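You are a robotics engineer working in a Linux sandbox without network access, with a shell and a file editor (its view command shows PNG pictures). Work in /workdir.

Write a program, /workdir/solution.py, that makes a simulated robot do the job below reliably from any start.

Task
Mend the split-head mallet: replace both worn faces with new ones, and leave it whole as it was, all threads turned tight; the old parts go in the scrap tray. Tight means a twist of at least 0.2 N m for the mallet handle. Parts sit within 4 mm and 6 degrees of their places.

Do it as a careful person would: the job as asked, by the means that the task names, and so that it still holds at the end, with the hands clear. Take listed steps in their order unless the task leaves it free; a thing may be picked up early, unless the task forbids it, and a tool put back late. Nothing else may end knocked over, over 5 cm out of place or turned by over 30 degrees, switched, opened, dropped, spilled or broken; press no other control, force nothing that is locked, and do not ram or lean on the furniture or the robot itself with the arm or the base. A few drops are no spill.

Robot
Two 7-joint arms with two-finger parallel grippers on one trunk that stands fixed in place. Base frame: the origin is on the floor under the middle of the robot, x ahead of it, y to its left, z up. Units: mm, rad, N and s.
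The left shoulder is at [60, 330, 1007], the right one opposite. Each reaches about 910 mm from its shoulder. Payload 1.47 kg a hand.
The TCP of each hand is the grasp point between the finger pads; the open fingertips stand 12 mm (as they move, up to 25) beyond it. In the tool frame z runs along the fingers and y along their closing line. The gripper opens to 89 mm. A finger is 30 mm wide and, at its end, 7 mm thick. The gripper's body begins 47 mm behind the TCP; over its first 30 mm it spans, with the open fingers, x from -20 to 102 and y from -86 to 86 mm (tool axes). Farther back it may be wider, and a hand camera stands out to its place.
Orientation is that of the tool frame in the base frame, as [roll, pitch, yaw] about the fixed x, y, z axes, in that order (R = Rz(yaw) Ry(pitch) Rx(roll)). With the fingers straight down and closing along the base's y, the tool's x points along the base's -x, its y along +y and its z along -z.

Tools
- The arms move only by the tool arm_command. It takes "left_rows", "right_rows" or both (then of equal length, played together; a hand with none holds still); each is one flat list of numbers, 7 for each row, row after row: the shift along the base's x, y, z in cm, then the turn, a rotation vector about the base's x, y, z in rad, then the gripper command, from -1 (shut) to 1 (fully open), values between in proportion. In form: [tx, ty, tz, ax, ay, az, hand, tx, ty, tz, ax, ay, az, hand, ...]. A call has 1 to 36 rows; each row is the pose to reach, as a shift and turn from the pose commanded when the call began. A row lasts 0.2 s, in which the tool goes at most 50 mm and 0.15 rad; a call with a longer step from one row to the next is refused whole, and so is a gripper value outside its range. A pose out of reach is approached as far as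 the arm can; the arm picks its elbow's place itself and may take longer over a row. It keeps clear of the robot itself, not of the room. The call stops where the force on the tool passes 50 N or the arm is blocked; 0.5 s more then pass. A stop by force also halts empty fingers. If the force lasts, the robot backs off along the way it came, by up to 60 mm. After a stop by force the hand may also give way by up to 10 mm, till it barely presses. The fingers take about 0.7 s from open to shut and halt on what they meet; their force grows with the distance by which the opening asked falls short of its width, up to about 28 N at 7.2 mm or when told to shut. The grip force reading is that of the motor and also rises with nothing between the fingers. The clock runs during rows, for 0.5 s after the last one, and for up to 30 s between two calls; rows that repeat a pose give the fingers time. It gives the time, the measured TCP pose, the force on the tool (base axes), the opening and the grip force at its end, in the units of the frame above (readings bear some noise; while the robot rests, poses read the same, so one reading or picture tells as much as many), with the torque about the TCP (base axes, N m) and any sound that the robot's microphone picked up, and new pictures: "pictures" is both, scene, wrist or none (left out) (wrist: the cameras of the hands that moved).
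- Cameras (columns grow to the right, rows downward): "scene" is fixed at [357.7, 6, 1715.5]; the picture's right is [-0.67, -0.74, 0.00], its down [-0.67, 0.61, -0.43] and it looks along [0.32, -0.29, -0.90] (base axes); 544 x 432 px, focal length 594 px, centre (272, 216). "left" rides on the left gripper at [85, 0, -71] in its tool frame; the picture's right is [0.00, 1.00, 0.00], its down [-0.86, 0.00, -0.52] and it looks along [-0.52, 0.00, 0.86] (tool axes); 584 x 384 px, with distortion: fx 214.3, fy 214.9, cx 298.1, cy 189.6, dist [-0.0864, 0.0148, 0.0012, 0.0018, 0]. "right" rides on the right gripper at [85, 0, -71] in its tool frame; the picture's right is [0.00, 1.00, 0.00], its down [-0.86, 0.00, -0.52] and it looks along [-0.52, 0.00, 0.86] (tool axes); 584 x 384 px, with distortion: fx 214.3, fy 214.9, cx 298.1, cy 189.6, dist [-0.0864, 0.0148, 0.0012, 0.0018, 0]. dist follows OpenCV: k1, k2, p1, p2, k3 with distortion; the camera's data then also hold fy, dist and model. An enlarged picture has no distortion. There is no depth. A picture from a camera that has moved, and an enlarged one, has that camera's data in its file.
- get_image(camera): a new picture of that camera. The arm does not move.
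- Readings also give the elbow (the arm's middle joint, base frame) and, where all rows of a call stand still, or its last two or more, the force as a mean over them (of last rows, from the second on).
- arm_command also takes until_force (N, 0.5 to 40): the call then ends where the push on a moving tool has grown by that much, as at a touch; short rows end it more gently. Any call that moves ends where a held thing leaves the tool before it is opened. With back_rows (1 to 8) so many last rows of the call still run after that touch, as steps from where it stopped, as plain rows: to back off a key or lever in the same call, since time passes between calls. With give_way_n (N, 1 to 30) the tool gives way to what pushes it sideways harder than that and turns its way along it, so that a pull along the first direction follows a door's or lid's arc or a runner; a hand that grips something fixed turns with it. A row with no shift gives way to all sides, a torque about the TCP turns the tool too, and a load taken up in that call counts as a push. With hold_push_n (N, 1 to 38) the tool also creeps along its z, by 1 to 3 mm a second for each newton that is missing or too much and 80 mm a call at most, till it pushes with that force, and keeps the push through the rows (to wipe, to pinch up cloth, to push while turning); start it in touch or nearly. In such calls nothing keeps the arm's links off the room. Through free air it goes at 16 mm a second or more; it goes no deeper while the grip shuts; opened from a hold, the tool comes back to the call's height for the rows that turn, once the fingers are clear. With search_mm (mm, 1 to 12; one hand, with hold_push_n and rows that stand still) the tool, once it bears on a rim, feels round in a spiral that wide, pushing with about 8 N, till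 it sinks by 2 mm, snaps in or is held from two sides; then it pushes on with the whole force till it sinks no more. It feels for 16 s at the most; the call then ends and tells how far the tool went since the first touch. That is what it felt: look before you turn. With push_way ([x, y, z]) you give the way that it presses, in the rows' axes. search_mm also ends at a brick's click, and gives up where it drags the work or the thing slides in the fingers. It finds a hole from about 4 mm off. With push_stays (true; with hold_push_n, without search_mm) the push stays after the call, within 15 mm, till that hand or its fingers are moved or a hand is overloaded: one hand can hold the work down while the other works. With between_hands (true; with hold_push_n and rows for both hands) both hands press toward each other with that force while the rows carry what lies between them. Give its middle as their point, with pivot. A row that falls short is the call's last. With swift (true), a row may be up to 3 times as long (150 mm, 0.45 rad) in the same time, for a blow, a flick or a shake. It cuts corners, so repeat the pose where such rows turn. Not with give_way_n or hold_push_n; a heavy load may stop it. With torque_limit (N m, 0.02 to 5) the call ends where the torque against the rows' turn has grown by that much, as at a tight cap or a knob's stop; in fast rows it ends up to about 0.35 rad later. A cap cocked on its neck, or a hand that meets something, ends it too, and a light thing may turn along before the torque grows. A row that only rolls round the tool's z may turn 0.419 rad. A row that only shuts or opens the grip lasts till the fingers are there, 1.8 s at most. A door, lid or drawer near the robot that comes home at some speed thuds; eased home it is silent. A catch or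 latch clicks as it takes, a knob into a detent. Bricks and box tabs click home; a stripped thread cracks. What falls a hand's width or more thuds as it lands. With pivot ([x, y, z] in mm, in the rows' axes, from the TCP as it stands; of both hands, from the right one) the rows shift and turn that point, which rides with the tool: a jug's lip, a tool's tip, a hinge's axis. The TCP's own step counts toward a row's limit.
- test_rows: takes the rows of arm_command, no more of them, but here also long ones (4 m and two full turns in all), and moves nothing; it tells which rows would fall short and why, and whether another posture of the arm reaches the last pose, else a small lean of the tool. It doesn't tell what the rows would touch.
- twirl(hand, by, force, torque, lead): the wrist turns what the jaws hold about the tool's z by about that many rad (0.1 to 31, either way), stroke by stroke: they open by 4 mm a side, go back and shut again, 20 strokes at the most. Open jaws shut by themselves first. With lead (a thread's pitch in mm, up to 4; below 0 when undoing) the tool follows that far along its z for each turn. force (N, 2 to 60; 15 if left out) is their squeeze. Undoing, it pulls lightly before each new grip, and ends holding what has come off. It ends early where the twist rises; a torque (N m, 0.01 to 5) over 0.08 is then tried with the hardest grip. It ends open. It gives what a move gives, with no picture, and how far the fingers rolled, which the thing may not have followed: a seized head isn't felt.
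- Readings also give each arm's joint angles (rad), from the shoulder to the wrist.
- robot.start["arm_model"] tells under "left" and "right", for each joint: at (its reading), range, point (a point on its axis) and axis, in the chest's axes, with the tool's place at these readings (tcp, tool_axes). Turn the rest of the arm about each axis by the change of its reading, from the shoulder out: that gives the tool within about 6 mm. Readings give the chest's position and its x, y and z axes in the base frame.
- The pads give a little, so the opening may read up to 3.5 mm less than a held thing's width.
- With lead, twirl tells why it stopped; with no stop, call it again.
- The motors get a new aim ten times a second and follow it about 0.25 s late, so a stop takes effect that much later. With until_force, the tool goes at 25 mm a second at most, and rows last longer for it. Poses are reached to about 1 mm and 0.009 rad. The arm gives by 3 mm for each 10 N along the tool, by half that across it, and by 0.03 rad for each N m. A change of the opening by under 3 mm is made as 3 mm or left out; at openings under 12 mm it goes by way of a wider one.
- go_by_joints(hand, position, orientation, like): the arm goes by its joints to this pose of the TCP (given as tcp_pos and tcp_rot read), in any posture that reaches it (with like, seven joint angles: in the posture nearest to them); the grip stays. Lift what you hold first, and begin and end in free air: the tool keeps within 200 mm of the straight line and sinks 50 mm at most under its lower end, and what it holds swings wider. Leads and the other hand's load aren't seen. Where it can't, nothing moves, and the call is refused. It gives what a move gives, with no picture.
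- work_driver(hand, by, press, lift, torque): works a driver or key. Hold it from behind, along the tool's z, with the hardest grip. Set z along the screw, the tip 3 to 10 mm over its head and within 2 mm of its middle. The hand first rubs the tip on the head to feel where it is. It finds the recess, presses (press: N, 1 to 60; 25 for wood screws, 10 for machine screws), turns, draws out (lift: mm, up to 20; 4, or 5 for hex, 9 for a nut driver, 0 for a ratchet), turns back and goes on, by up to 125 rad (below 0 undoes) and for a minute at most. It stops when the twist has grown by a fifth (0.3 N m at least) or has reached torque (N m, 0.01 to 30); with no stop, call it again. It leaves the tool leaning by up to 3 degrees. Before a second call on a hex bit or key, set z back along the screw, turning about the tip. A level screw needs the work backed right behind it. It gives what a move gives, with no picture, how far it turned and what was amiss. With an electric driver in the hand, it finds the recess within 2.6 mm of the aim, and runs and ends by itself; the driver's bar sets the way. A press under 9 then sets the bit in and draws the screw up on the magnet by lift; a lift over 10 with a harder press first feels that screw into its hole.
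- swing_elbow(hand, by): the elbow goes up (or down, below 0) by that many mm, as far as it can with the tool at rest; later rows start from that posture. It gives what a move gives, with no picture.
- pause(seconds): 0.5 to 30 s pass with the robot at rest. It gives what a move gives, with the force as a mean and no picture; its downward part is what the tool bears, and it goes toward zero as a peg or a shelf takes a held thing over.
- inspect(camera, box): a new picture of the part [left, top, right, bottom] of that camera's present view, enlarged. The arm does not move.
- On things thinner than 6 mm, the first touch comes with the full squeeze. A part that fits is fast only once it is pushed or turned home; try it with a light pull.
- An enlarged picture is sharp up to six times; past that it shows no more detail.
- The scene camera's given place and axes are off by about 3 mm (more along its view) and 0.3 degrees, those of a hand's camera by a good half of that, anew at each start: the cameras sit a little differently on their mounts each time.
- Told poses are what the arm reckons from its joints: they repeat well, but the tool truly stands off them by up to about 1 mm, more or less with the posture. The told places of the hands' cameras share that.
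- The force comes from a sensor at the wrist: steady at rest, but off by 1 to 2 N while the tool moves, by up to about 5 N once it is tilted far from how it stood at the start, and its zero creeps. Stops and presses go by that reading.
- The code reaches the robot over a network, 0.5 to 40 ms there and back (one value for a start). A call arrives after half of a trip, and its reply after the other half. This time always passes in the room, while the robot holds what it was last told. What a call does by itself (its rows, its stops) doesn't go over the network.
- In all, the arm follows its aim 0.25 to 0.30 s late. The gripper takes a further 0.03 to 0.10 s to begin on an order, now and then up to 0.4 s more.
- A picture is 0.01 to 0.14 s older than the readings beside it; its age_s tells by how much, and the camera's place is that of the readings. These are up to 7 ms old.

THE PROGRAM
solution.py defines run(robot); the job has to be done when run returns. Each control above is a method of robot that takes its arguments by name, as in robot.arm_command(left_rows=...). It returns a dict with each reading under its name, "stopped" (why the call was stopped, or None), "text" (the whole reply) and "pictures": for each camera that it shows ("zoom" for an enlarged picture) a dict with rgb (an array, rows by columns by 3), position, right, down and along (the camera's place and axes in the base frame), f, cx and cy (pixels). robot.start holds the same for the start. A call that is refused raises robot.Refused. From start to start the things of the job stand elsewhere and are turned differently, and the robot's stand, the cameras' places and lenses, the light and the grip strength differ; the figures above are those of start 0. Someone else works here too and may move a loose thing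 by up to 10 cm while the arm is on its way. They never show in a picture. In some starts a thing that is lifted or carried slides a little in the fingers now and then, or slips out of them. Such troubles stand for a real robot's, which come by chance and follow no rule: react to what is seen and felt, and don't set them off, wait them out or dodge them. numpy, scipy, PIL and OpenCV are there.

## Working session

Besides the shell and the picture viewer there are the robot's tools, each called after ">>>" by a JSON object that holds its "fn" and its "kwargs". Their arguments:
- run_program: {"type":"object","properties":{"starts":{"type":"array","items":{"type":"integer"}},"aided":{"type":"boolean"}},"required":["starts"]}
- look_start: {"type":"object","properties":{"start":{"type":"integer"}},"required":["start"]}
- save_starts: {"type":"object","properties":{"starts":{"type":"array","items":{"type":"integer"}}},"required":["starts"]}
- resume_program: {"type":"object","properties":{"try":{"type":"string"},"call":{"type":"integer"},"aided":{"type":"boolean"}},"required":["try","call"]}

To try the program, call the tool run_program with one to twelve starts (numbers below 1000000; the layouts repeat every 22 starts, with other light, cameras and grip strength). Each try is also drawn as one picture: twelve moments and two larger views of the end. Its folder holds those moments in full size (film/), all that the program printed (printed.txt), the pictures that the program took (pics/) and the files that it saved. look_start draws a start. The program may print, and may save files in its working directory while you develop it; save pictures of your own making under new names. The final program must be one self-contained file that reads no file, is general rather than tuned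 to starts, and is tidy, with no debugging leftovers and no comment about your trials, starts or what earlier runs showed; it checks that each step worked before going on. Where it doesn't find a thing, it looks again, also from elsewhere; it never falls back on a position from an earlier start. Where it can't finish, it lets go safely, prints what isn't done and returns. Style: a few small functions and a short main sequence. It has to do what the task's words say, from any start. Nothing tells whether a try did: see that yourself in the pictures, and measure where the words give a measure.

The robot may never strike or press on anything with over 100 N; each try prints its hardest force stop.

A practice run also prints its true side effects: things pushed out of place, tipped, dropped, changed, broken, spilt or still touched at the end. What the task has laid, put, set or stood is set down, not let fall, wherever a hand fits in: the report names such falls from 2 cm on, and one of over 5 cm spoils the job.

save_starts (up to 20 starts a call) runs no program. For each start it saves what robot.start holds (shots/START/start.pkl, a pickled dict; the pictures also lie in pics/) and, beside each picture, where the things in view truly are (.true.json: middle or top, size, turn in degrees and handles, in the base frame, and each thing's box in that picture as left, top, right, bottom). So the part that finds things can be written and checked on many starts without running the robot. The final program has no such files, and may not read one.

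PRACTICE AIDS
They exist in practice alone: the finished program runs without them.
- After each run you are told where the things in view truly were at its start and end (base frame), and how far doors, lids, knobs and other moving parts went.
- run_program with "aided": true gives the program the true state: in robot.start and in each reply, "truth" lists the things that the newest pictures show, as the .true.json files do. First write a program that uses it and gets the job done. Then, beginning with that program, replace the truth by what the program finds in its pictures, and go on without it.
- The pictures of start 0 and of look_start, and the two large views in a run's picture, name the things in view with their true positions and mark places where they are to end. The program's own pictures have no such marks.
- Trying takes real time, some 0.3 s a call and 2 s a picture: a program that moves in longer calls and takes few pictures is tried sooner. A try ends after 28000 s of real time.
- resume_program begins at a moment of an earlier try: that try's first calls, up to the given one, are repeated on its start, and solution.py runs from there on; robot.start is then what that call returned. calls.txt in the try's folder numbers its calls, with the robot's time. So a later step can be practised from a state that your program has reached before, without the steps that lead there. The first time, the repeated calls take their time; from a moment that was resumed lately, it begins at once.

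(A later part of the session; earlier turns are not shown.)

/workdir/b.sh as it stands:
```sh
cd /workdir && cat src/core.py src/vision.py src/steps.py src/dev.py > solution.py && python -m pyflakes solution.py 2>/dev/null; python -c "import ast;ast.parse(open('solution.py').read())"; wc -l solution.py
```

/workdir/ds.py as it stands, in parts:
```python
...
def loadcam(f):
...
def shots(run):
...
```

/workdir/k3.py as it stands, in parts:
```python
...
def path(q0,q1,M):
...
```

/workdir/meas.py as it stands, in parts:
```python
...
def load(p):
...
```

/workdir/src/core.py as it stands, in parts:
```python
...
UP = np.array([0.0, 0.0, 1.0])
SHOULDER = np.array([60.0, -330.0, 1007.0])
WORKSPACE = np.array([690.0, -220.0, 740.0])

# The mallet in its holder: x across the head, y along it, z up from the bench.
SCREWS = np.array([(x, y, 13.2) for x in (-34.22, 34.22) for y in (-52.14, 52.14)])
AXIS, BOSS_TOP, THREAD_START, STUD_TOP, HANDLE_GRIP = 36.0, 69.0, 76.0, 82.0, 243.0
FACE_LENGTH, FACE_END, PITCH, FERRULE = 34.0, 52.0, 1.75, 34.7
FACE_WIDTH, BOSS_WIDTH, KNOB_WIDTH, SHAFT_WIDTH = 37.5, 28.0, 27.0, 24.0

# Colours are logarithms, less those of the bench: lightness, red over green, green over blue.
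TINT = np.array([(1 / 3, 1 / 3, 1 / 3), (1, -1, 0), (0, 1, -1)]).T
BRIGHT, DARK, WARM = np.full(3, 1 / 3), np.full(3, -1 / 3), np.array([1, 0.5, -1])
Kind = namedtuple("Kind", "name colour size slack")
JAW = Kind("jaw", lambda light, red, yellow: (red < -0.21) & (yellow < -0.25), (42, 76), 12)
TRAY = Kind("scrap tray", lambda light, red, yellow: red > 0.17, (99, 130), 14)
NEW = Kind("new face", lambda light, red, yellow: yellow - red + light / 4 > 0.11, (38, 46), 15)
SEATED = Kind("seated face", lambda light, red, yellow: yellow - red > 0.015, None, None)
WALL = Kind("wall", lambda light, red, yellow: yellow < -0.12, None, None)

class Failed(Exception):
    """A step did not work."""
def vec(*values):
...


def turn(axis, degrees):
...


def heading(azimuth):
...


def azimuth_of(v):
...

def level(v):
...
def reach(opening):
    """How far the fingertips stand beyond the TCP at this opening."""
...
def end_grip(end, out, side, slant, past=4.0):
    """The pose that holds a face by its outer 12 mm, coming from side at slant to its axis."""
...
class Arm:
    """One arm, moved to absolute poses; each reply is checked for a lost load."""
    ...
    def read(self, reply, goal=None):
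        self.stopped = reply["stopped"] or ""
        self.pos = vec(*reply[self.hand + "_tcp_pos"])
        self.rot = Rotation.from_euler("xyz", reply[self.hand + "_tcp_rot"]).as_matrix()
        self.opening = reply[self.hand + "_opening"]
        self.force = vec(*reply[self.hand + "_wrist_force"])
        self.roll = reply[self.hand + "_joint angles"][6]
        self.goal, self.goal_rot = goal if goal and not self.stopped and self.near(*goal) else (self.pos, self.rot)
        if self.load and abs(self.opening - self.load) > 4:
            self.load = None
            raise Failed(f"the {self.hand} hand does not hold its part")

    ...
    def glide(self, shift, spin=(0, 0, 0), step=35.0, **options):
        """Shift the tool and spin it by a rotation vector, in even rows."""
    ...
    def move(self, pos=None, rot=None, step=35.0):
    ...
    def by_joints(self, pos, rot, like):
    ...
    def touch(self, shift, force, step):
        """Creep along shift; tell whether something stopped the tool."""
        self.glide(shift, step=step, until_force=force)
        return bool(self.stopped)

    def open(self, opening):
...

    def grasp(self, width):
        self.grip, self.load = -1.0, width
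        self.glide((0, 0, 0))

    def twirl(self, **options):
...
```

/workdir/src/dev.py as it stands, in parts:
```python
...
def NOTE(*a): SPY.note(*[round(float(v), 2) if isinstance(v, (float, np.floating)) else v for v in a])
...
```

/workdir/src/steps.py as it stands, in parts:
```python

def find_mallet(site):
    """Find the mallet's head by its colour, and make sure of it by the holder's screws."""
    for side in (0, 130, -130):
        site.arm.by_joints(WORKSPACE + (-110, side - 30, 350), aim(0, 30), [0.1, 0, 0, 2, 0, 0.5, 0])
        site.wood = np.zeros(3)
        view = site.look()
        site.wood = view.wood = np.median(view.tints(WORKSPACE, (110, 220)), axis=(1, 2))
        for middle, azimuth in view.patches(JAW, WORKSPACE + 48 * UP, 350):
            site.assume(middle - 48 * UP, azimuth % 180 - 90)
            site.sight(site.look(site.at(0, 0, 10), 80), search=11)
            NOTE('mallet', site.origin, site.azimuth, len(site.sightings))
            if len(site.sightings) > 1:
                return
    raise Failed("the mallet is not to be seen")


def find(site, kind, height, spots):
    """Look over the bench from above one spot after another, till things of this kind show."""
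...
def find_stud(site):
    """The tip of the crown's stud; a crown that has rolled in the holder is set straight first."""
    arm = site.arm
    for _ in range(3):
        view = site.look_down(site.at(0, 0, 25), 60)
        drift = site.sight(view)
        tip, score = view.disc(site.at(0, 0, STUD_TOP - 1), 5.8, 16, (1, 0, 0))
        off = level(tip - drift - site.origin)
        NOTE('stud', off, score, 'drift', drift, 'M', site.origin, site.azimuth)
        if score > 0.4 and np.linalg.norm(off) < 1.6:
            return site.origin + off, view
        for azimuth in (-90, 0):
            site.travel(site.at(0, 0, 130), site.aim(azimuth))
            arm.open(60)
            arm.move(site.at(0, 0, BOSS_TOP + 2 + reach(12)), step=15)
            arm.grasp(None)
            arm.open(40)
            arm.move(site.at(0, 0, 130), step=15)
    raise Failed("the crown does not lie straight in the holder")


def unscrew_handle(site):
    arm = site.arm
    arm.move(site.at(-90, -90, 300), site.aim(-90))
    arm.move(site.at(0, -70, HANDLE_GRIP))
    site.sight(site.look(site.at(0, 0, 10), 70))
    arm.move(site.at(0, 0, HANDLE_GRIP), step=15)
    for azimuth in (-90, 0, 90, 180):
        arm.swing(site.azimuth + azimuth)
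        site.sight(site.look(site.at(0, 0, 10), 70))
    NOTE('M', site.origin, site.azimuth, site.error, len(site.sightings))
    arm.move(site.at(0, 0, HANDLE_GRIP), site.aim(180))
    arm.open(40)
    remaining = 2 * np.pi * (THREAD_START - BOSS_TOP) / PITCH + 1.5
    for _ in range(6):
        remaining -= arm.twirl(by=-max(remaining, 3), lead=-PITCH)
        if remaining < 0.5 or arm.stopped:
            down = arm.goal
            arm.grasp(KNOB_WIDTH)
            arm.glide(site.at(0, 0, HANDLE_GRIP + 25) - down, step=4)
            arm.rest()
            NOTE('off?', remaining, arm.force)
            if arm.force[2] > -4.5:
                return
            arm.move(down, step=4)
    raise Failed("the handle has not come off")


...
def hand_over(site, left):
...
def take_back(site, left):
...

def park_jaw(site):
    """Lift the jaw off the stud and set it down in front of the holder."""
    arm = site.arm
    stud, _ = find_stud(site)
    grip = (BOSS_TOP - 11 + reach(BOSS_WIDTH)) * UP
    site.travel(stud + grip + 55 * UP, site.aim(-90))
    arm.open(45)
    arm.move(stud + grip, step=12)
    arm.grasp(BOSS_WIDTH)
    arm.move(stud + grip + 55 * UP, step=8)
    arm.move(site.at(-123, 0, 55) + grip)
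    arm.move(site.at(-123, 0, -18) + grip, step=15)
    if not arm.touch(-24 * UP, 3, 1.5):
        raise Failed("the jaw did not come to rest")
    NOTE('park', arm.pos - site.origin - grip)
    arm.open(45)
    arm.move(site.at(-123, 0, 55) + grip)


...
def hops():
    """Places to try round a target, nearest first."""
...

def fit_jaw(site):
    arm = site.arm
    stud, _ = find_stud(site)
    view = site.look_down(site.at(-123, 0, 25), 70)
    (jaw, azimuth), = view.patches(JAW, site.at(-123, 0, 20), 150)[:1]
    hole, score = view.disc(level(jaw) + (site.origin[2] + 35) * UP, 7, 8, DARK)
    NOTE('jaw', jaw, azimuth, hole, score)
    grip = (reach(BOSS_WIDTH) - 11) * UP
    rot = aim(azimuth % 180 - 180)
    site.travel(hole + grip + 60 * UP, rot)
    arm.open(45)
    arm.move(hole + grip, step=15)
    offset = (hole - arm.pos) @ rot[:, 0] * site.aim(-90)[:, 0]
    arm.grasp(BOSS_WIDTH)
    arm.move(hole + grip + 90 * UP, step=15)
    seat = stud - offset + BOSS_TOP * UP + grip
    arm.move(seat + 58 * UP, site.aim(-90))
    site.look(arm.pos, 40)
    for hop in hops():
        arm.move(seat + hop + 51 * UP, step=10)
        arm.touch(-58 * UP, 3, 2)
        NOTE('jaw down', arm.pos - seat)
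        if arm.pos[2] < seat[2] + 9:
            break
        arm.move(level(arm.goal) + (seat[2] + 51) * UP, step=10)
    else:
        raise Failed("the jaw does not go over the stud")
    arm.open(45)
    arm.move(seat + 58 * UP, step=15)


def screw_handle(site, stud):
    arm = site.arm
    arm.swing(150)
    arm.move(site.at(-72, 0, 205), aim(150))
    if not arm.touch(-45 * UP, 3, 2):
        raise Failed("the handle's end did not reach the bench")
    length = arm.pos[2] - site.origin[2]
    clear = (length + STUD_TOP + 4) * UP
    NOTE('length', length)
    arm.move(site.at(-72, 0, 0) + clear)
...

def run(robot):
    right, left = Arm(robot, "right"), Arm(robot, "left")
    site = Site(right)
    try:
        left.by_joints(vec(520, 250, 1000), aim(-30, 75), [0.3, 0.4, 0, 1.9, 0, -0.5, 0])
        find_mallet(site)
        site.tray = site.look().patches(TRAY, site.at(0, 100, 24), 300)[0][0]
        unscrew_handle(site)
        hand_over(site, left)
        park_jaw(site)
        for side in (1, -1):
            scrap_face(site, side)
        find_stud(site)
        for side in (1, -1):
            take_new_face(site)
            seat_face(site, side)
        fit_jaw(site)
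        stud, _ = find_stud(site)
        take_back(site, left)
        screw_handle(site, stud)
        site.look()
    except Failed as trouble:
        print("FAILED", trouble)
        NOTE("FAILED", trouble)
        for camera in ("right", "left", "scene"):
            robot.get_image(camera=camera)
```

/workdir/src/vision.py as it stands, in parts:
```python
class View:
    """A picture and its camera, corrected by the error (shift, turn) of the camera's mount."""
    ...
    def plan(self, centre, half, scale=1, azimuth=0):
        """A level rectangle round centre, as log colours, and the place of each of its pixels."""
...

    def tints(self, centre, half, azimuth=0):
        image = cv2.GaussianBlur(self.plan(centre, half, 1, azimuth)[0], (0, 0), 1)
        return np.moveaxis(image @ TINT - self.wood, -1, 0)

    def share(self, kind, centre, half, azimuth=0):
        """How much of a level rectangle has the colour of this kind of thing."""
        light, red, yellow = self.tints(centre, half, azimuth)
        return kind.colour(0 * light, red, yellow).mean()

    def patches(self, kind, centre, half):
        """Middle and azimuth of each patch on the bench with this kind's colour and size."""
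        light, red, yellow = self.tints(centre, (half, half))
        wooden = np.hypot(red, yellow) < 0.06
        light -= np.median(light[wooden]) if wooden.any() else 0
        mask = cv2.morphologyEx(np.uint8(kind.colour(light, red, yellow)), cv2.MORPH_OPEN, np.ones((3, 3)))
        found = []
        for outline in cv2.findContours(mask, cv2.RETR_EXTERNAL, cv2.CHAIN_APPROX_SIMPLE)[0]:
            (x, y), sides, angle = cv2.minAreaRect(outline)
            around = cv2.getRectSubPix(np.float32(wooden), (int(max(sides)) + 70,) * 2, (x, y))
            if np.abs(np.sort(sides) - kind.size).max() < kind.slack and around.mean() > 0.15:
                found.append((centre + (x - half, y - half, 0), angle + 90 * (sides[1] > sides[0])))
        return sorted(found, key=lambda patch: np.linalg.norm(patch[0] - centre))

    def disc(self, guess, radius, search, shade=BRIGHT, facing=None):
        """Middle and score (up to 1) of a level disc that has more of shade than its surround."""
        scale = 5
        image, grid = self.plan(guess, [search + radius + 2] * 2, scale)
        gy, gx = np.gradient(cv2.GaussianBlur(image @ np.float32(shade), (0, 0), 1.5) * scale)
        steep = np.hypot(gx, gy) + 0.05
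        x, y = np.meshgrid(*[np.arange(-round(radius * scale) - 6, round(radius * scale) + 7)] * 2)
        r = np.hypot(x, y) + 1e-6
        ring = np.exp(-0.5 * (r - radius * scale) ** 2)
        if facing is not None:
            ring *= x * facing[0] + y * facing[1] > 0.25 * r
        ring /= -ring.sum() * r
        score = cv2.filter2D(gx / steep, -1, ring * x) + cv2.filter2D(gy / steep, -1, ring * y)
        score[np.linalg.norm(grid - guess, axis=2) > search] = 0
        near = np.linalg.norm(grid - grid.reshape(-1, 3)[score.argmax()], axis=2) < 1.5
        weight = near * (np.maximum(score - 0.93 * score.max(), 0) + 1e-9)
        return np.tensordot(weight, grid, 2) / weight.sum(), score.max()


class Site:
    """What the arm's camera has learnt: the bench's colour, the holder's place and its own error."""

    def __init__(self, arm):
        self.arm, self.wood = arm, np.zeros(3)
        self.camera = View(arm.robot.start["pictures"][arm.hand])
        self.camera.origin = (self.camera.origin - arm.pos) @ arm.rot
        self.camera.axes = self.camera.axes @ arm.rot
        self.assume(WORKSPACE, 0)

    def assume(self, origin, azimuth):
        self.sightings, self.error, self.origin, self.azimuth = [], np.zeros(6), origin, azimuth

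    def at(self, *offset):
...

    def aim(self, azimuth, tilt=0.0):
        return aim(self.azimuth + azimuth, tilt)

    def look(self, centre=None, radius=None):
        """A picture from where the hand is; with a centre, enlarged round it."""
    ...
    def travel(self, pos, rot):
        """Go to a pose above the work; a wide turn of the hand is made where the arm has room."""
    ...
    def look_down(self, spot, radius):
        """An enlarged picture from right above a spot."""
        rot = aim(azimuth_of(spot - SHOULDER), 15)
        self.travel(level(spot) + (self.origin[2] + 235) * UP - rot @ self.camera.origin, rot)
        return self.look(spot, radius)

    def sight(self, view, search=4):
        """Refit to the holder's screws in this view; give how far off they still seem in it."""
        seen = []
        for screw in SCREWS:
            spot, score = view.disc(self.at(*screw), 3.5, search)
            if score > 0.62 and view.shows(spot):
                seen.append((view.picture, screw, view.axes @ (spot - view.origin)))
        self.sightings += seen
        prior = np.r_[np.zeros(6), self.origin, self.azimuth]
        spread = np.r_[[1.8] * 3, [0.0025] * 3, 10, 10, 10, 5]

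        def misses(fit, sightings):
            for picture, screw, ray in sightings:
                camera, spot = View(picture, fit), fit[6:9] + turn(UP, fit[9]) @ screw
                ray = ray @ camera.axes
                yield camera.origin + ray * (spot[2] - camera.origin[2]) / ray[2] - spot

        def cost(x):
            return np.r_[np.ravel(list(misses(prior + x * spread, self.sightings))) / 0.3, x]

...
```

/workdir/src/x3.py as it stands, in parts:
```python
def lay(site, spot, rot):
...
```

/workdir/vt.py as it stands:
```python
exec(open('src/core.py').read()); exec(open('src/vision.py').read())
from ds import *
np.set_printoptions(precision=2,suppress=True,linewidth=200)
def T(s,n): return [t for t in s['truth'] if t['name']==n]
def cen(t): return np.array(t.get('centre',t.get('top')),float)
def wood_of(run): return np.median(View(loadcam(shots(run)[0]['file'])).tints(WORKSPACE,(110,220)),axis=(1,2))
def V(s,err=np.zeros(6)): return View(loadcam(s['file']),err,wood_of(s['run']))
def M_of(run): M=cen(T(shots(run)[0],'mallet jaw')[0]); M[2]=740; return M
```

View /workdir/pics/t1.png

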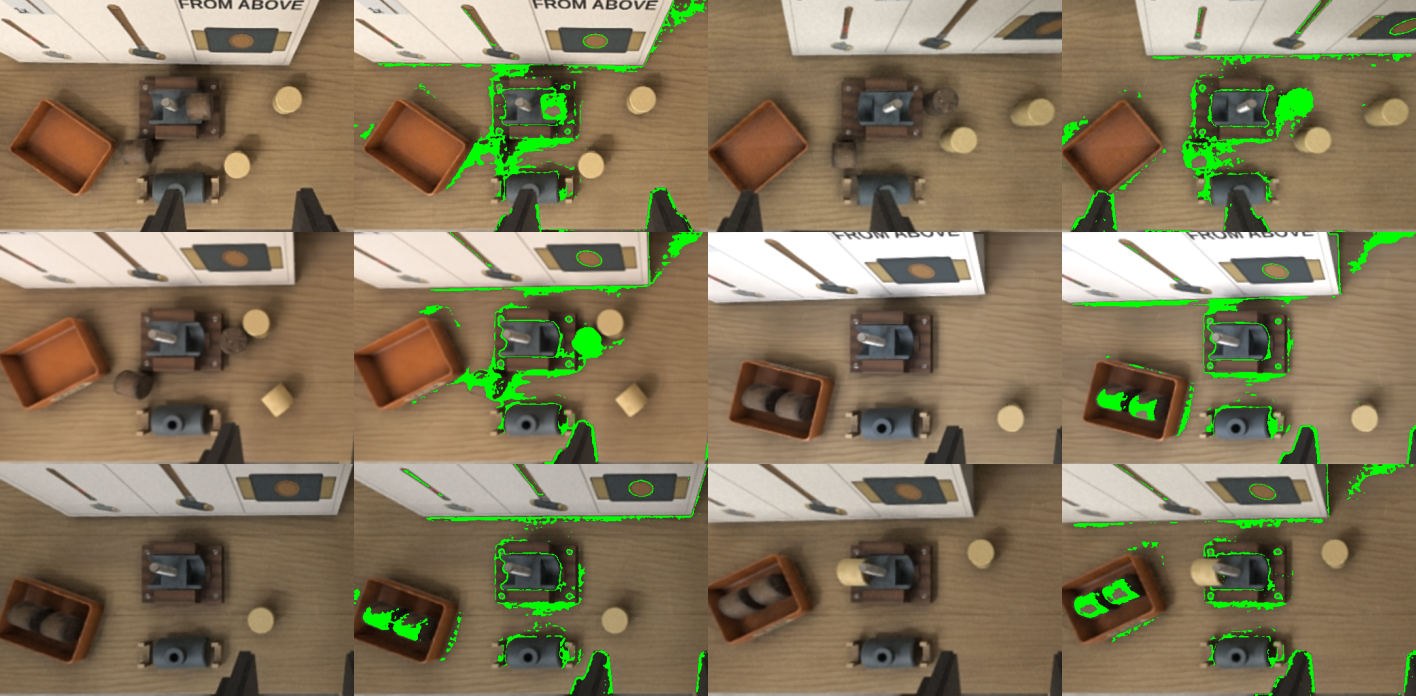

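```bash
cd /workdir && cp -r src src_021 && python - <<'E'
def sub(f,a,b):
    s=open(f).read(); assert s.count(a)==1,(f,a,s.count(a)); open(f,'w').write(s.replace(a,b))
f='src/core.py'
sub(f,'''FACE_WIDTH, BOSS_WIDTH, KNOB_WIDTH, SHAFT_WIDTH = 37.5, 28.0, 27.0, 24.0
''','''FACE_WIDTH, BOSS_WIDTH, KNOB_WIDTH, SHAFT_WIDTH = 37.5, 28.0, 27.0, 24.0
CRADLE, HOVER = -123.0, 140.0

# Stud, crown, plate and cradle as boxes (x, y, half length, half width, top), and the hand's hull.
FIXTURES = [(0, 0, 6, 6, STUD_TOP), (0, 0, 38, 45, 37), (0, 0, 42, 60, 12), (CRADLE, 0, 23, 55, 37)]
HAND = np.array([(x, y, z) for z, back, front, half in (
    (24, -15, 15, 31), (0, -15, 15, 39), (-25, -15, 15, 54), (-47, -20, 20, 64), (-62, -30, 102, 30),
    (-77, -30, 30, 64), (-120, -40, 40, 50)) for x in (back, front) for y in np.linspace(-half, half, 7)])
''')
sub(f,'''NEW = Kind("new face", lambda light, red, yellow: yellow - red + light / 4 > 0.11, (38, 46), 15)
''','''NEW = Kind("new face", lambda light, red, yellow: yellow - red + light / 4 > 0.11)
WORN = Kind("worn face", lambda light, red, yellow: (abs(red + 0.015) < 0.05) & (abs(yellow + 0.12) < 0.08))
WOOD = Kind("bench", lambda light, red, yellow: np.hypot(red, yellow) < 0.06)
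''')
sub(f,'"name colour size slack")','"name colour size", defaults=[None])')
sub(f,', (42, 76), 12)',', (42, 76))'); sub(f,', (99, 130), 14)',', (99, 130))')
sub(f,'> 0.015, None, None)','> 0.015)'); sub(f,'< -0.12, None, None)','< -0.12)')
sub(f,'''        if self.load and abs(self.opening - self.load) > 4:
            self.load = None
            raise Failed(f"the {self.hand} hand does not hold its part")''','''        if self.load and self.opening < self.load:
            self.load = None
            raise Failed(f"the {self.hand} hand has lost its part")''')
sub(f,'''        """Creep along shift; tell whether something stopped the tool."""
        self.glide(shift, step=step, until_force=force)
        return bool(self.stopped)
''','''        """Creep along shift; tell whether something stops the tool, twice at the same place."""
        end, last = self.goal + shift, None
        for _ in range(6):
            self.glide(end - self.goal, step=step, until_force=force)
            if not self.stopped or last is not None and np.linalg.norm(self.pos - last) < 0.8:
                break
            last = self.pos
        return bool(self.stopped)
''')
sub(f,'''    def grasp(self, width):
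        self.grip, self.load = -1.0, width
        self.glide((0, 0, 0))
''','''    def grasp(self, width, slack=4):
        self.grip, self.load = -1.0, None
        self.glide((0, 0, 0))
        if abs(self.opening - width) > slack:
            self.open(min(self.opening + 12, 89))
            raise Failed(f"the {self.hand} hand has not gripped its part")
        self.load = width - slack - 1
''')
f='src/vision.py'
s=open(f).read()
a=s.index('    def tints('); b=s.index('class Site:')
s=s[:a]+'''    def tints(self, centre, half, azimuth=0):
        image = cv2.GaussianBlur(self.plan(centre, half, 1, azimuth)[0], (0, 0), 1)
        return np.moveaxis(image @ TINT - self.wood, -1, 0)

    def mask(self, kind, centre, half, azimuth=0):
        """Where a level rectangle has the colour of this kind of thing."""
        light, red, yellow = self.tints(centre, half, azimuth)
        wooden = WOOD.colour(light, red, yellow)
        return np.float32(kind.colour(light - (np.median(light[wooden]) if wooden.any() else 0), red, yellow))

    def share(self, kind, centre, half, azimuth=0):
        return self.mask(kind, centre, half, azimuth).mean()

    def distance(self, kind, start, azimuth, half_width):
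        """How far from start a strip towards azimuth first has this kind's colour."""
        strip = self.mask(kind, start + 250 * heading(azimuth), (250, half_width), azimuth)
        return np.argmax(np.r_[strip.mean(axis=0) > 0.7, True])

    def patches(self, kind, centre, half):
        """Middle and azimuth of each patch on the bench with this kind's colour and size."""
        mask, wooden = (self.mask(k, centre, (half, half)) for k in (kind, WOOD))
        mask = cv2.morphologyEx(np.uint8(mask), cv2.MORPH_OPEN, np.ones((3, 3)))
        found = []
        for contour in cv2.findContours(mask, cv2.RETR_EXTERNAL, cv2.CHAIN_APPROX_SIMPLE)[0]:
            (x, y), sides, angle = cv2.minAreaRect(contour)
            around = cv2.getRectSubPix(wooden, (int(max(sides)) + 70,) * 2, (x, y))
            if np.abs(np.sort(sides) - kind.size).max() < 13 and around.mean() > 0.15:
                found.append((centre + (x - half, y - half, 0), angle + 90 * (sides[1] > sides[0])))
        return sorted(found, key=lambda patch: np.linalg.norm(patch[0] - centre))

    def blobs(self, kind, centre, half, least):
        """Middles of face-sized blobs of this kind's colour, the clearest first."""
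        r = np.hypot(*np.mgrid[-26:27, -26:27])
        core, rim = r < 17, abs(r - 23) < 3
        score = cv2.filter2D(self.mask(kind, centre, half), -1, core / core.sum() - 0.7 * rim / rim.sum())
        while score.max() > least:
            x, y = cv2.minMaxLoc(score)[3]
            cv2.circle(score, (x, y), 32, 0, -1)
            yield centre + (x - half[0], y - half[1], 0)

    def outline(self, guess, radius, search, shade=BRIGHT, facing=None, square=None, scale=5):
        """Middle and score (up to 1) of a level disc that has more of shade than its surround.

        With square, it is a square turned to that azimuth; with facing, only that side counts.
        """
        image, grid = self.plan(guess, [search + radius + 3] * 2, scale, square or 0)
        gy, gx = np.gradient(cv2.GaussianBlur(image @ np.float32(shade), (0, 0), 1.5) * scale)
        steep, size = np.hypot(gx, gy) + 0.05, round(radius * scale) + 6
        r = np.linalg.norm(np.mgrid[-size:size + 1, -size:size + 1], 2 if square is None else 12, axis=0)
        ny, nx = np.gradient(r)
        ring = np.exp(-0.5 * (r - radius * scale) ** 2)
        if facing is not None:
            ring *= nx * facing[0] + ny * facing[1] > 0.25
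        score = -(cv2.filter2D(gx / steep, -1, ring * nx) + cv2.filter2D(gy / steep, -1, ring * ny)) / ring.sum()
        score[np.linalg.norm(grid - guess, axis=2) > search] = 0
        near = np.linalg.norm(grid - grid.reshape(-1, 3)[score.argmax()], axis=2) < 1.5
        weight = near * (np.maximum(score - 0.93 * score.max(), 0) + 1e-9)
        return np.tensordot(weight, grid, 2) / weight.sum(), score.max()

    def face(self, guess, shade):
        """Middle, score and azimuth of the axis (None if it stands) of a face seen from above."""
        fits = [(*self.outline(guess, 18.5 if a is not None else 20.2, 16, shade, square=a, scale=2), a)
                for a in (None, *range(0, 90, 5))]
        middle, score, azimuth = max(fits, key=lambda fit: fit[1])
        if azimuth is not None:
            across, along = np.std(np.gradient(self.tints(middle, (13, 13), azimuth)[0]), axis=(1, 2))
            azimuth += 90 * (along > across)
        return middle, score, azimuth


'''+s[b:]
s=s.replace('view.disc(self.at(*screw)','view.outline(self.at(*screw)')
open(f,'w').write(s)
E
cat > t3.py <<'E'
from vt import *
import time
r='023_start66'
for s in shots(r):
    if s['by'].endswith('look_down>look') and s['n']>30:
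        v=View(loadcam(s['file']),np.zeros(6),wood_of('022_start66')); t=min(T(s,'new face'),key=lambda t:t['centre'][0]); c=cen(t)
        t0=time.time(); m,sc,a=v.face(c+(5,-6,0),BRIGHT); print(m-c,round(sc,2),a,(t['yaw']-90)%180,round(time.time()-t0,2))
for r in ('022_start63','022_start66','022_start71'):
    for s in shots(r):
        if s['n'] in (128,143,173,176): 
            v=V(s); c=min((cen(t) for t in T(s,'new face')),key=lambda c:np.linalg.norm(level(c-v.origin))); m,sc,a=v.face(c+(5,-6,2),BRIGHT); print(r,s['n'],m-c,round(sc,2),a)
        if s['n'] in (94,176):
            v=V(s); c=min((cen(t) for t in T(s,'worn face')),key=lambda c:np.linalg.norm(level(c-v.origin))); m,sc,a=v.face(c+(5,-6,2),DARK); print('  worn',r,s['n'],m-c,round(sc,2),a)
for r in sorted(glob.glob('runs/021*')):
    r=os.path.basename(r); M=M_of(r); o=[]
    for s in shots(r):
        if s['by'].endswith('seat_face>find_stud>look_down>look'):
            v=V(s)
            for t in T(s,'new face'):
                if t['centre'][2]>770:
                    side=np.sign(t['centre'][1]-M[1]); g=M+(0,35*side,36); m,sc,a=v.face(g,BRIGHT); o.append(f"{(m-g)[0]:.1f},{(m-g)[1]*side:.1f} {sc:.2f} {a}")
    print(r,' | '.join(o))
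E
python t3.py
```

```text
[1.21 0.3  0.  ] 0.71 0 0.0 0.15
[0.13 0.21 0.  ] 0.7 40 40.0 0.15
[0.85 1.22 0.  ] 0.73 80 80.0 0.14
[0.48 1.07 0.  ] 0.72 120 120.0 0.16
[ 0.42  0.51 -0.  ] 0.73 160 160.0 0.15
  worn 022_start63 94 [19.7  -5.36  2.  ] 0.34 85
022_start63 128 [-0.3  -0.69  2.  ] 0.78 None
022_start63 143 [-0.  -1.3  2. ] 0.79 None
022_start63 173 [ 0.49 -0.4   2.  ] 0.79 None
022_start63 176 [ 0.14 -0.55  2.  ] 0.86 None
  worn 022_start63 176 [ 2.96 -3.04  2.  ] 0.34 30
  worn 022_start66 94 [11.62 -3.94  2.  ] 0.38 80
022_start66 128 [0.83 0.59 2.  ] 0.79 None
022_start66 143 [0.27 1.07 2.  ] 0.79 None
022_start66 173 [0.6  0.87 2.  ] 0.8 None
022_start66 176 [0.25 0.78 2.  ] 0.84 None
  worn 022_start66 176 [ 9.68 -1.81  2.  ] 0.34 110
  worn 022_start71 94 [10.95 -3.3   2.  ] 0.38 90
022_start71 128 [-0.67  0.29  2.  ] 0.8 None
022_start71 143 [-0.61 -0.59  2.  ] 0.8 None
022_start71 173 [-0.69  0.22  2.  ] 0.8 None
021_start62 -1.3,2.5 0.72 90
021_start63 1.6,1.9 0.75 90 | 1.4,3.4 0.75 90 | 1.5,2.1 0.75 90
021_start64 
021_start70 -0.7,2.4 0.75 90 | -0.7,3.0 0.75 90 | 0.0,2.4 0.78 90
021_start72 -2.8,1.7 0.71 90 | -3.5,4.6 0.72 90 | -3.0,2.1 0.72 90
021_start73 -2.8,2.8 0.72 90 | -2.7,3.0 0.75 90 | -2.8,3.3 0.72 90
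021_start74 0.2,2.3 0.74 90 | 0.7,3.2 0.75 90 | 0.0,2.9 0.75 90
021_start75 
021_start76 
021_start80 -3.4,3.3 0.74 90 | -3.1,3.5 0.75 90 | -3.5,0.9 0.75 90
021_start81 -0.4,2.3 0.73 90 | -0.8,3.4 0.74 90 | -0.3,3.2 0.74 90
021_start82 -2.9,0.9 0.73 90 | -1.6,13.2 0.57 10 | -2.9,1.0 0.73 90
```

```bash
cd /workdir && python - <<'E'
def sub(f,a,b):
    s=open(f).read(); assert s.count(a)==1,(f,a,s.count(a)); open(f,'w').write(s.replace(a,b))
f='src/vision.py'
sub(f,'''    """What the arm's camera has learnt: the bench's colour, the holder's place and its own error."""

    def __init__(self, arm):
        self.arm, self.wood = arm, np.zeros(3)
''','''    """What the arm's camera has learnt: the bench's colour, the places of things and its own error."""

    def __init__(self, arm):
        self.arm, self.wood, self.tray, self.parked = arm, np.zeros(3), None, False
''')
sub(f,'''    def aim(self, azimuth, tilt=0.0):
''','''    def local(self, points):
        return (points - self.origin) @ turn(UP, self.azimuth)

    def above(self, point, height=HOVER):
        return level(point) + (self.origin[2] + height) * UP

    def aim(self, azimuth, tilt=0.0):
''')
sub(f,'''        """An enlarged picture from right above a spot."""
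        rot = aim(azimuth_of(spot - SHOULDER), 15)
        self.travel(level(spot) + (self.origin[2] + 235) * UP - rot @ self.camera.origin, rot)
        return self.look(spot, radius)
''','''        """An enlarged picture from as nearly above a spot as the arm has room for."""
        x, y, _ = self.local(spot)
        rot = aim(azimuth_of(spot - SHOULDER), 15)
        self.travel(self.at(min(x, 50), np.clip(y, self.wall + 150, 240), 235) - rot @ self.camera.origin, rot)
        return self.look(spot, radius)

    def lookout(self, y):
        """A wide picture of the bench."""
        self.travel(self.at(-115, y, 270), self.aim(0, 25))
        return self.look()

    def survey(self):
        """Measure where the side wall is, and the edge and foot of the leaning leaflet."""
        view = self.lookout(-150)
        self.wall = -100 - view.distance(WALL, self.at(-40, -100, 0), self.azimuth - 90, 80)
        self.edge = self.wall + 25 + view.distance(WALL, self.at(112, self.wall + 25, 30), self.azimuth + 90, 6)
        self.foot = 60 + view.distance(WALL, self.at(60, self.edge + 15, 0), self.azimuth, 8)

    def room(self, points, others=None):
        """How far points stay from the wall and the leaflet; with other faces, from all things too."""
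        x, y, z = self.local(points).T
        gaps = [y - self.wall, np.maximum(self.foot + 0.3 * z - x, self.edge - y)]
        if others is not None:
            boxes = [(*self.local(other)[:2], 18, 18, 36) for other in others]
            for bx, by, length, width, top in boxes + FIXTURES + [(*self.local(self.tray)[:2], 55, 55, 26)]:
                gaps.append(np.max([abs(x - bx) - length, abs(y - by) - width, z - top], axis=0))
        return np.min(gaps)
''')
s=open('src/steps.py').read()
def part(a,b): return s[s.index('def '+a+'('):s.index('def '+b+'(')]
new='\n\n'+part('find_mallet','find')+'''def find(site, kind, guess):
    """The loose jaw or the tray from right above: the view, its middle and its length's azimuth."""
    def spots():
        if guess is not None:
            yield guess
        for y in (60, -150, 150, 0):
            yield from (middle for middle, _ in site.lookout(y).patches(kind, site.at(0, 0, 24), 420))

    for spot in spots():
        if np.linalg.norm(level(spot - site.origin)) > 30:
            view = site.look_down(spot, 130)
            for middle, azimuth in view.patches(kind, spot, 130):
                if np.linalg.norm(middle - spot) < 25:
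                    return view, middle, azimuth
    raise Failed(f"the {kind.name} is not to be seen")


def faces_in(site, view, kind, least):
    """What looks like a face of this kind on the bench in a wide view."""
    return [spot for spot in view.blobs(kind, site.at(0, 0, 26), (185, 350), least) if site.room(spot) > 8]


'''+part('find_stud','unscrew_handle').replace('view.disc(','view.outline(').replace('arm.grasp(None)','arm.grasp(12, slack=89)')+'''def shows_metal(site, view, side):
    """Whether the jaw or the bare crown shows where a face's inner half belongs."""
    return view.share(JAW, site.at(0, 27 * side, 30), (8, 6), site.azimuth) > 0.6


def pluck(site, point, pos, rot, opening, width, slack=4):
    """Feel down to a grip and lift the part; give where this point of it is in the tool's axes."""
    arm = site.arm
    arm.open(opening)
    site.travel(site.above(pos), rot)
    arm.move(pos + 40 * UP, step=20)
    if arm.touch(-40 * UP, 4, 2.5):
        arm.move(arm.pos + 4 * UP)
    held = (point - arm.pos) @ arm.rot
    arm.grasp(width, slack)
    arm.move(site.above(arm.goal), step=10)
    return held


def set_down(site, pos, rot, margin):
    """Feel down with the held part till it rests at about this pose, and let go."""
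    arm = site.arm
    site.travel(site.above(pos), rot)
    arm.move(pos + margin * UP, step=15)
    if not arm.touch(-(margin + 10) * UP, 3, 1.5):
        raise Failed("the part did not come to rest")
    NOTE('down', arm.pos - pos)
    arm.open(arm.opening + 10)
    arm.move(site.above(arm.goal))


def put_aside(site):
    """Set down what the hand holds on the freest part of the bench beside the holder."""
    view = site.lookout(-130)
    spots = [site.at(x, y, 0) for x in (-70, -110, -30) for y in (-160, -200, -120)]
    spot = max(spots, key=lambda spot: view.share(WOOD, spot, (50, 50)))
    set_down(site, spot + 35 * UP, site.aim(0), 35)


'''+part('unscrew_handle','park_jaw').replace('    site.look()\n','')+'''def take_jaw(site, boss=None, azimuth=None):
    """Lift the jaw by its boss, which is looked for unless given; give the boss in the tool's axes."""
    if boss is None:
        _, middle, azimuth = find(site, JAW, site.at(CRADLE, 0, 24))
        boss, score = site.look(middle, 45).outline(site.above(middle, 35), 7, 10, DARK)
        NOTE('jaw', site.local(middle), azimuth, site.local(boss), score)
        if score < 0.5:
            raise Failed("the jaw does not lie boss up")
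    pos = boss + (reach(BOSS_WIDTH) - 11) * UP
    return pluck(site, boss, pos, aim((azimuth + 135) % 180 - 135), 45, BOSS_WIDTH)


def park_jaw(site):
    """Take the jaw from the stud, or from where it has fallen, and set it on the cradle."""
    stud, view = find_stud(site)
    if shows_metal(site, view, 1) and shows_metal(site, view, -1):
        take_jaw(site, stud + BOSS_TOP * UP, site.azimuth + 90)
    else:
        take_jaw(site)
    set_down(site, site.at(CRADLE, 0, 50), site.aim(-90), 15)
    site.parked = True


def roomiest(site, grips, others):
    """Of these grips from above, the one that leaves the hand and the arm most room, and that room."""
    def room(grip):
        pos, rot = grip
        wrist, slew = pos - 250 * rot[:, 2], rot[:, 0] @ heading(azimuth_of(pos - SHOULDER))
        return min(site.room(pos + HAND @ rot.T, others), site.local(wrist)[1] - site.wall - 135,
                   715 - np.linalg.norm(wrist - SHOULDER), 200 * (slew + 0.7), 12 + slew - 20 * rot[2, 2] - 20)

    best = max(grips, key=room)
    NOTE('room', room(best), azimuth_of(best[1][:, 0]), best[1][:, 2])
    return best, room(best)


def take_from_crown(site, side):
    out = heading(site.azimuth + 90 * side)
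    end = site.at(0, side * FACE_END, AXIS)
    return pluck(site, end - FACE_LENGTH / 2 * out, *end_grip(end, out, UP, 90, past=7), 52, 42, 12)


def take_from_bench(site, middle, axis, others):
    """Grip a face round its middle from above, whether it stands (axis is None) or lies."""
    leans = np.eye(3), turn((0, 1, 0), -20), turn((1, 0, 0), -25), turn((-0.7, -0.7, 0), 30)
    azimuths = np.arange(0, 360, 30) if axis is None else axis + np.arange(0, 360, 90)
    grips = [(middle + (reach(FACE_WIDTH) - 7) * lean @ UP, lean @ aim(azimuth))
             for lean in leans for azimuth in azimuths]
    return pluck(site, middle, *roomiest(site, grips, others)[0], 56, 42, 12)


def take_worn_face(site):
    """Take a worn face out of the crown, or else from where it has fallen."""
    _, view = find_stud(site)
    for side in (1, -1):
        if not shows_metal(site, view, side) and view.share(SEATED, site.at(0, 36 * side, 52), (12, 12)) < 0.5:
            return take_from_crown(site, side)
    for y in (0, 150, -150):
        view = site.lookout(y)
        for spot in faces_in(site, view, WORN, 0.4)[:6]:
            if view.share(TRAY, spot, (45, 45)) < 0.3:
                middle, score, axis = site.look_down(spot, 50).face(site.above(spot, 19), DARK)
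                NOTE('worn?', site.local(spot), site.local(middle), score, axis)
                if score > 0.45:
                    return take_from_bench(site, middle, axis, faces_in(site, view, NEW, 0.55))
    raise Failed("a worn face is not to be seen")


def scrap_faces(site):
    """Lay worn faces in the tray till it holds two."""
    for _ in range(4):
        view, site.tray, azimuth = find(site, TRAY, site.tray)
        NOTE('in tray', 1 - view.share(TRAY, site.tray, (54, 39), azimuth))
        if view.share(TRAY, site.tray, (54, 39), azimuth) < 0.76:
            return
        held = take_worn_face(site)
        view, site.tray, azimuth = find(site, TRAY, site.tray)
        azimuth = (azimuth + 30) % 180 - 30
        spots = [site.tray + x * heading(azimuth) for x in (-34, 14)]
        first, second = (view.share(TRAY, spot, (16, 36), azimuth) for spot in spots)
        rot = turn(np.cross(heading(azimuth_of(site.tray - SHOULDER)), UP), 15) @ aim(azimuth)
        set_down(site, spots[int(second > first + 0.15)] - rot @ held, rot, 22)
    raise Failed("the worn faces are not both in the tray")


def take_standing(site, top, others):
    """Take a standing face by its upper end with the tilted hand; tell whether there was room for it."""
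    arm, straight = site.arm, azimuth_of(top - SHOULDER)

    def room(slew):
        pos, rot = end_grip(top, UP, -heading(straight + slew), 65)
        return site.room(pos + HAND @ rot.T, others)

    slew = max([*range(-30, -7, 2), *range(6, 37, 2)], key=lambda slew: min(room(slew), 15) - abs(slew - 12) / 10)
    NOTE('approach', site.wall, site.edge, site.foot, slew, room(slew))
    if room(slew) < 1:
        return False
    side = -heading(straight + slew)
    pos, rot = end_grip(top, UP, side, 65)
    drawn_back = pos + 170 * UP - max(top[0] - 620, 0) * heading(straight)
    posture = WRIST_OVER if slew > 0 else WRIST_UNDER
    arm.open(48)
    arm.by_joints(drawn_back, rot, posture)
    arm.by_joints(pos + 130 * UP + 10 * side, rot, posture)
    for height in (45, 0):
        top, score = site.look(top, 40).outline(top, 18.5, 12)
        NOTE('face', top, score)
        if score < 0.5:
            raise Failed("the new face is no longer where it was")
        pos, rot = end_grip(top, UP, side, 65)
        arm.move(pos + height * UP, step=20 if height else 10)
    arm.grasp(FACE_WIDTH, 2)
    arm.move(pos + 100 * UP, step=15)
    arm.move(drawn_back)
    return True


def take_new_face(site, done):
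    """Take the nearest new face by an end and give the grip's slant; one that is hemmed in is moved first."""
    for y in (-150, -150, 0, -190, 150, -150, -150):
        faces = [spot for spot in faces_in(site, site.lookout(y), NEW, 0.55)
                 if all(np.linalg.norm(spot - site.at(0, 45 * side, 26)) > 28 for side in done)]
        if not faces:
            continue
        spot, *others = sorted(faces, key=lambda face: face[0])
        top, score = site.look(spot, 45).outline(site.above(spot, FACE_LENGTH), 18.5, 16)
        NOTE('new', site.local(spot), site.local(top), score, len(others))
        if score > 0.55 and take_standing(site, top, others):
            ready(site)
            return 65
        middle, score, axis = site.look_down(spot, 50).face(site.above(spot, 19), BRIGHT)
        NOTE('lying?', site.local(middle), score, axis)
        if axis is not None:
            outs = heading(axis), -heading(axis)
            grip, room = roomiest(site, [end_grip(middle + 17 * out, out, UP, 90, past=7) for out in outs], others)
            if room > 0:
                pluck(site, middle, *grip, 50, FACE_WIDTH, 2)
                return 90
        take_from_bench(site, middle, axis, others)
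        put_aside(site)
    raise Failed("a new face is not to be had")


def seat_face(site, side, slant):
    """Slide the held face against the end of its pocket, then lower it in."""
    arm = site.arm
    out = heading(site.azimuth + 90 * side)
    pos, rot = end_grip(site.at(0, side * FACE_END, AXIS), out, site.aim(0, 12) @ -UP, slant, 7 if slant == 90 else 4)
    site.travel(pos + 7 * out + 90 * UP, rot)
    arm.move(pos + 7 * out + 10 * UP, step=20)
    arm.touch(-13 * out, 1.0, 0.5)
    for force in (2, 4):
        arm.move(arm.pos + 0.5 * out)
        arm.touch((pos[2] - 6 - arm.pos[2]) * UP, force, 1)
        if arm.pos[2] < pos[2] + 4:
            break
    NOTE('seat', arm.pos - pos)
    arm.open(48)
    arm.move(arm.goal + 10 * out + 90 * UP, step=15)
    arm.move(site.at(-40, 0, 160), site.aim(90 * side))


def seated(site, view, side):
    middle, score, axis = view.face(site.at(0, 37 * side, AXIS), BRIGHT)
    x, y, _ = site.local(middle)
    NOTE('seated?', side, x, y, score, axis)
    return score > 0.6 and np.hypot(x, y - 37 * side) < 3.5 and abs((axis or 0) - site.azimuth - 90) < 9


def renew_faces(site):
    """Seat new faces till both pockets hold one; a face that lies askew is taken out again."""
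    for _ in range(8):
        _, view = find_stud(site)
        done = [side for side in (1, -1) if seated(site, view, side)]
        if len(done) == 2:
            return
        side = -1 if done == [1] else 1
        if shows_metal(site, view, side):
            seat_face(site, side, take_new_face(site, done))
        else:
            take_from_crown(site, side)
            put_aside(site)
    raise Failed("the new faces are not both seated")


'''+part('hops','fit_jaw')+'''def fit_jaw(site):
    """Feel the jaw down over the stud, and see that both faces have stayed in place under it."""
    arm = site.arm
    stud, _ = find_stud(site)
    site.parked = False
    seat = stud + BOSS_TOP * UP - site.aim(-90) @ (take_jaw(site) * (1, 0, 1))
    arm.move(seat + 58 * UP, site.aim(-90))
    for hop in hops():
        arm.move(seat + hop + 51 * UP, step=10)
        arm.touch(-58 * UP, 3, 2)
        NOTE('jaw down', arm.pos - seat)
        if arm.pos[2] < seat[2] + 9:
            break
        arm.move(level(arm.goal) + (seat[2] + 51) * UP, step=10)
    else:
        raise Failed("the jaw does not go over the stud")
    arm.open(45)
    arm.move(seat + 58 * UP, step=15)
    stud, view = find_stud(site)
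    for side in (1, -1):
        inside, beyond = (view.share(SEATED, site.at(0, y * side, 50), (10, 3), site.azimuth) for y in (46, 60))
        NOTE('ends', shows_metal(site, view, side), inside, beyond)
        if not shows_metal(site, view, side) or inside < 0.6 or beyond > 0.4:
            raise Failed("the jaw does not lie on both faces")
    return stud


def ready(site):
    site.arm.by_joints(site.at(-95, -130, 200), aim(0, 10), WRIST_DOWN)


def renew_head(site):
    """Open the head, change its faces and close it; after a mishap, go on from how things then lie."""
    for tries_left in range(6, -1, -1):
        try:
            if not site.parked:
                park_jaw(site)
            scrap_faces(site)
            renew_faces(site)
            return fit_jaw(site)
        except Failed as trouble:
            NOTE('RETRY', trouble)
            site.arm.glide(max(0, site.origin[2] + 170 - site.arm.pos[2]) * UP, step=20)
            ready(site)
            if site.arm.load:
                put_aside(site)
            if not tries_left:
                raise


'''+part('screw_handle','run').replace('view.disc(','view.outline(')+'''def run(robot):
    right, left = Arm(robot, "right"), Arm(robot, "left")
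    site = Site(right)
    try:
        left.by_joints(vec(520, 250, 1000), aim(-30, 75), [0.3, 0.4, 0, 1.9, 0, -0.5, 0])
        find_mallet(site)
        unscrew_handle(site)
        hand_over(site, left)
        site.survey()
        stud = renew_head(site)
        take_back(site, left)
        screw_handle(site, stud)
        NOTE(site.look() and 'END')
    except Failed as trouble:
        print("FAILED", trouble)
        NOTE("FAILED", trouble)
        for camera in ("right", "left", "scene"):
            robot.get_image(camera=camera)
'''
open('src/steps.py','w').write(new)
sub('src/core.py','''WORKSPACE = np.array([690.0, -220.0, 740.0])
''','''WORKSPACE = np.array([690.0, -220.0, 740.0])
WRIST_DOWN = [0, 0.2, 0, 2.0, 0, 0.85, 0]
WRIST_OVER = [0.6, 0.6, -0.8, 2.2, 2.5, 0.6, -2.2]
WRIST_UNDER = [0, 0.5, 0, 2.2, 0, -0.8, 0]
''')
E
sh b.sh; cat > t3.py <<'E'
from vt import *
exec(open('src/steps.py').read())
import pickle
LAY=pickle.load(open('pics/lay.pkl','rb'))
EDGE={6:-142,8:-244,10:-211,15:-256,16:-202,1:-220,14:-211,17:-240,21:-212,2:-235,19:-168,18:-178,20:-127}
for s,(My,Fs) in LAY.items():
    site=Site.__new__(Site); site.origin=vec(705,My,740); site.azimuth=0; site.wall=-365; site.edge=EDGE.get(s,-250); site.foot=93; site.tray=site.at(-50,180,0)
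    for i,F in enumerate(Fs):
        top=vec(*F,774); straight=azimuth_of(top-SHOULDER); others=[vec(*o,766) for o in Fs[i+1:]]
        def room(slew):
            pos, rot = end_grip(top, UP, -heading(straight + slew), 65)
            return site.room(pos + HAND @ rot.T, others)
        slew = max([*range(-30, -7, 2), *range(6, 37, 2)], key=lambda slew: min(room(slew), 15) - abs(slew - 12) / 10)
        if slew!=12 or room(slew)<15: print(s,F[0]-705,F[1]-My,slew,round(room(slew),1))
E
python t3.py
```

```text
900 solution.py
0 -59.0 -119.0 16 17.2
2 -83.0 -105.0 24 16.6
4 -88.0 -293.0 10 16.0
6 135.0 -311.0 -18 16.6
7 -125.0 -104.0 14 15.0
8 114.0 -314.0 -14 8.6
9 20.0 -321.0 -30 11.0
10 126.0 -256.0 24 10.1
15 98.0 -299.0 -8 7.3
16 130.0 -253.0 20 15.0
17 35.0 -278.0 10 17.4
18 -48.0 -97.0 20 15.3
19 -83.0 -88.0 36 7.5
20 -63.0 -80.0 36 11.9
```

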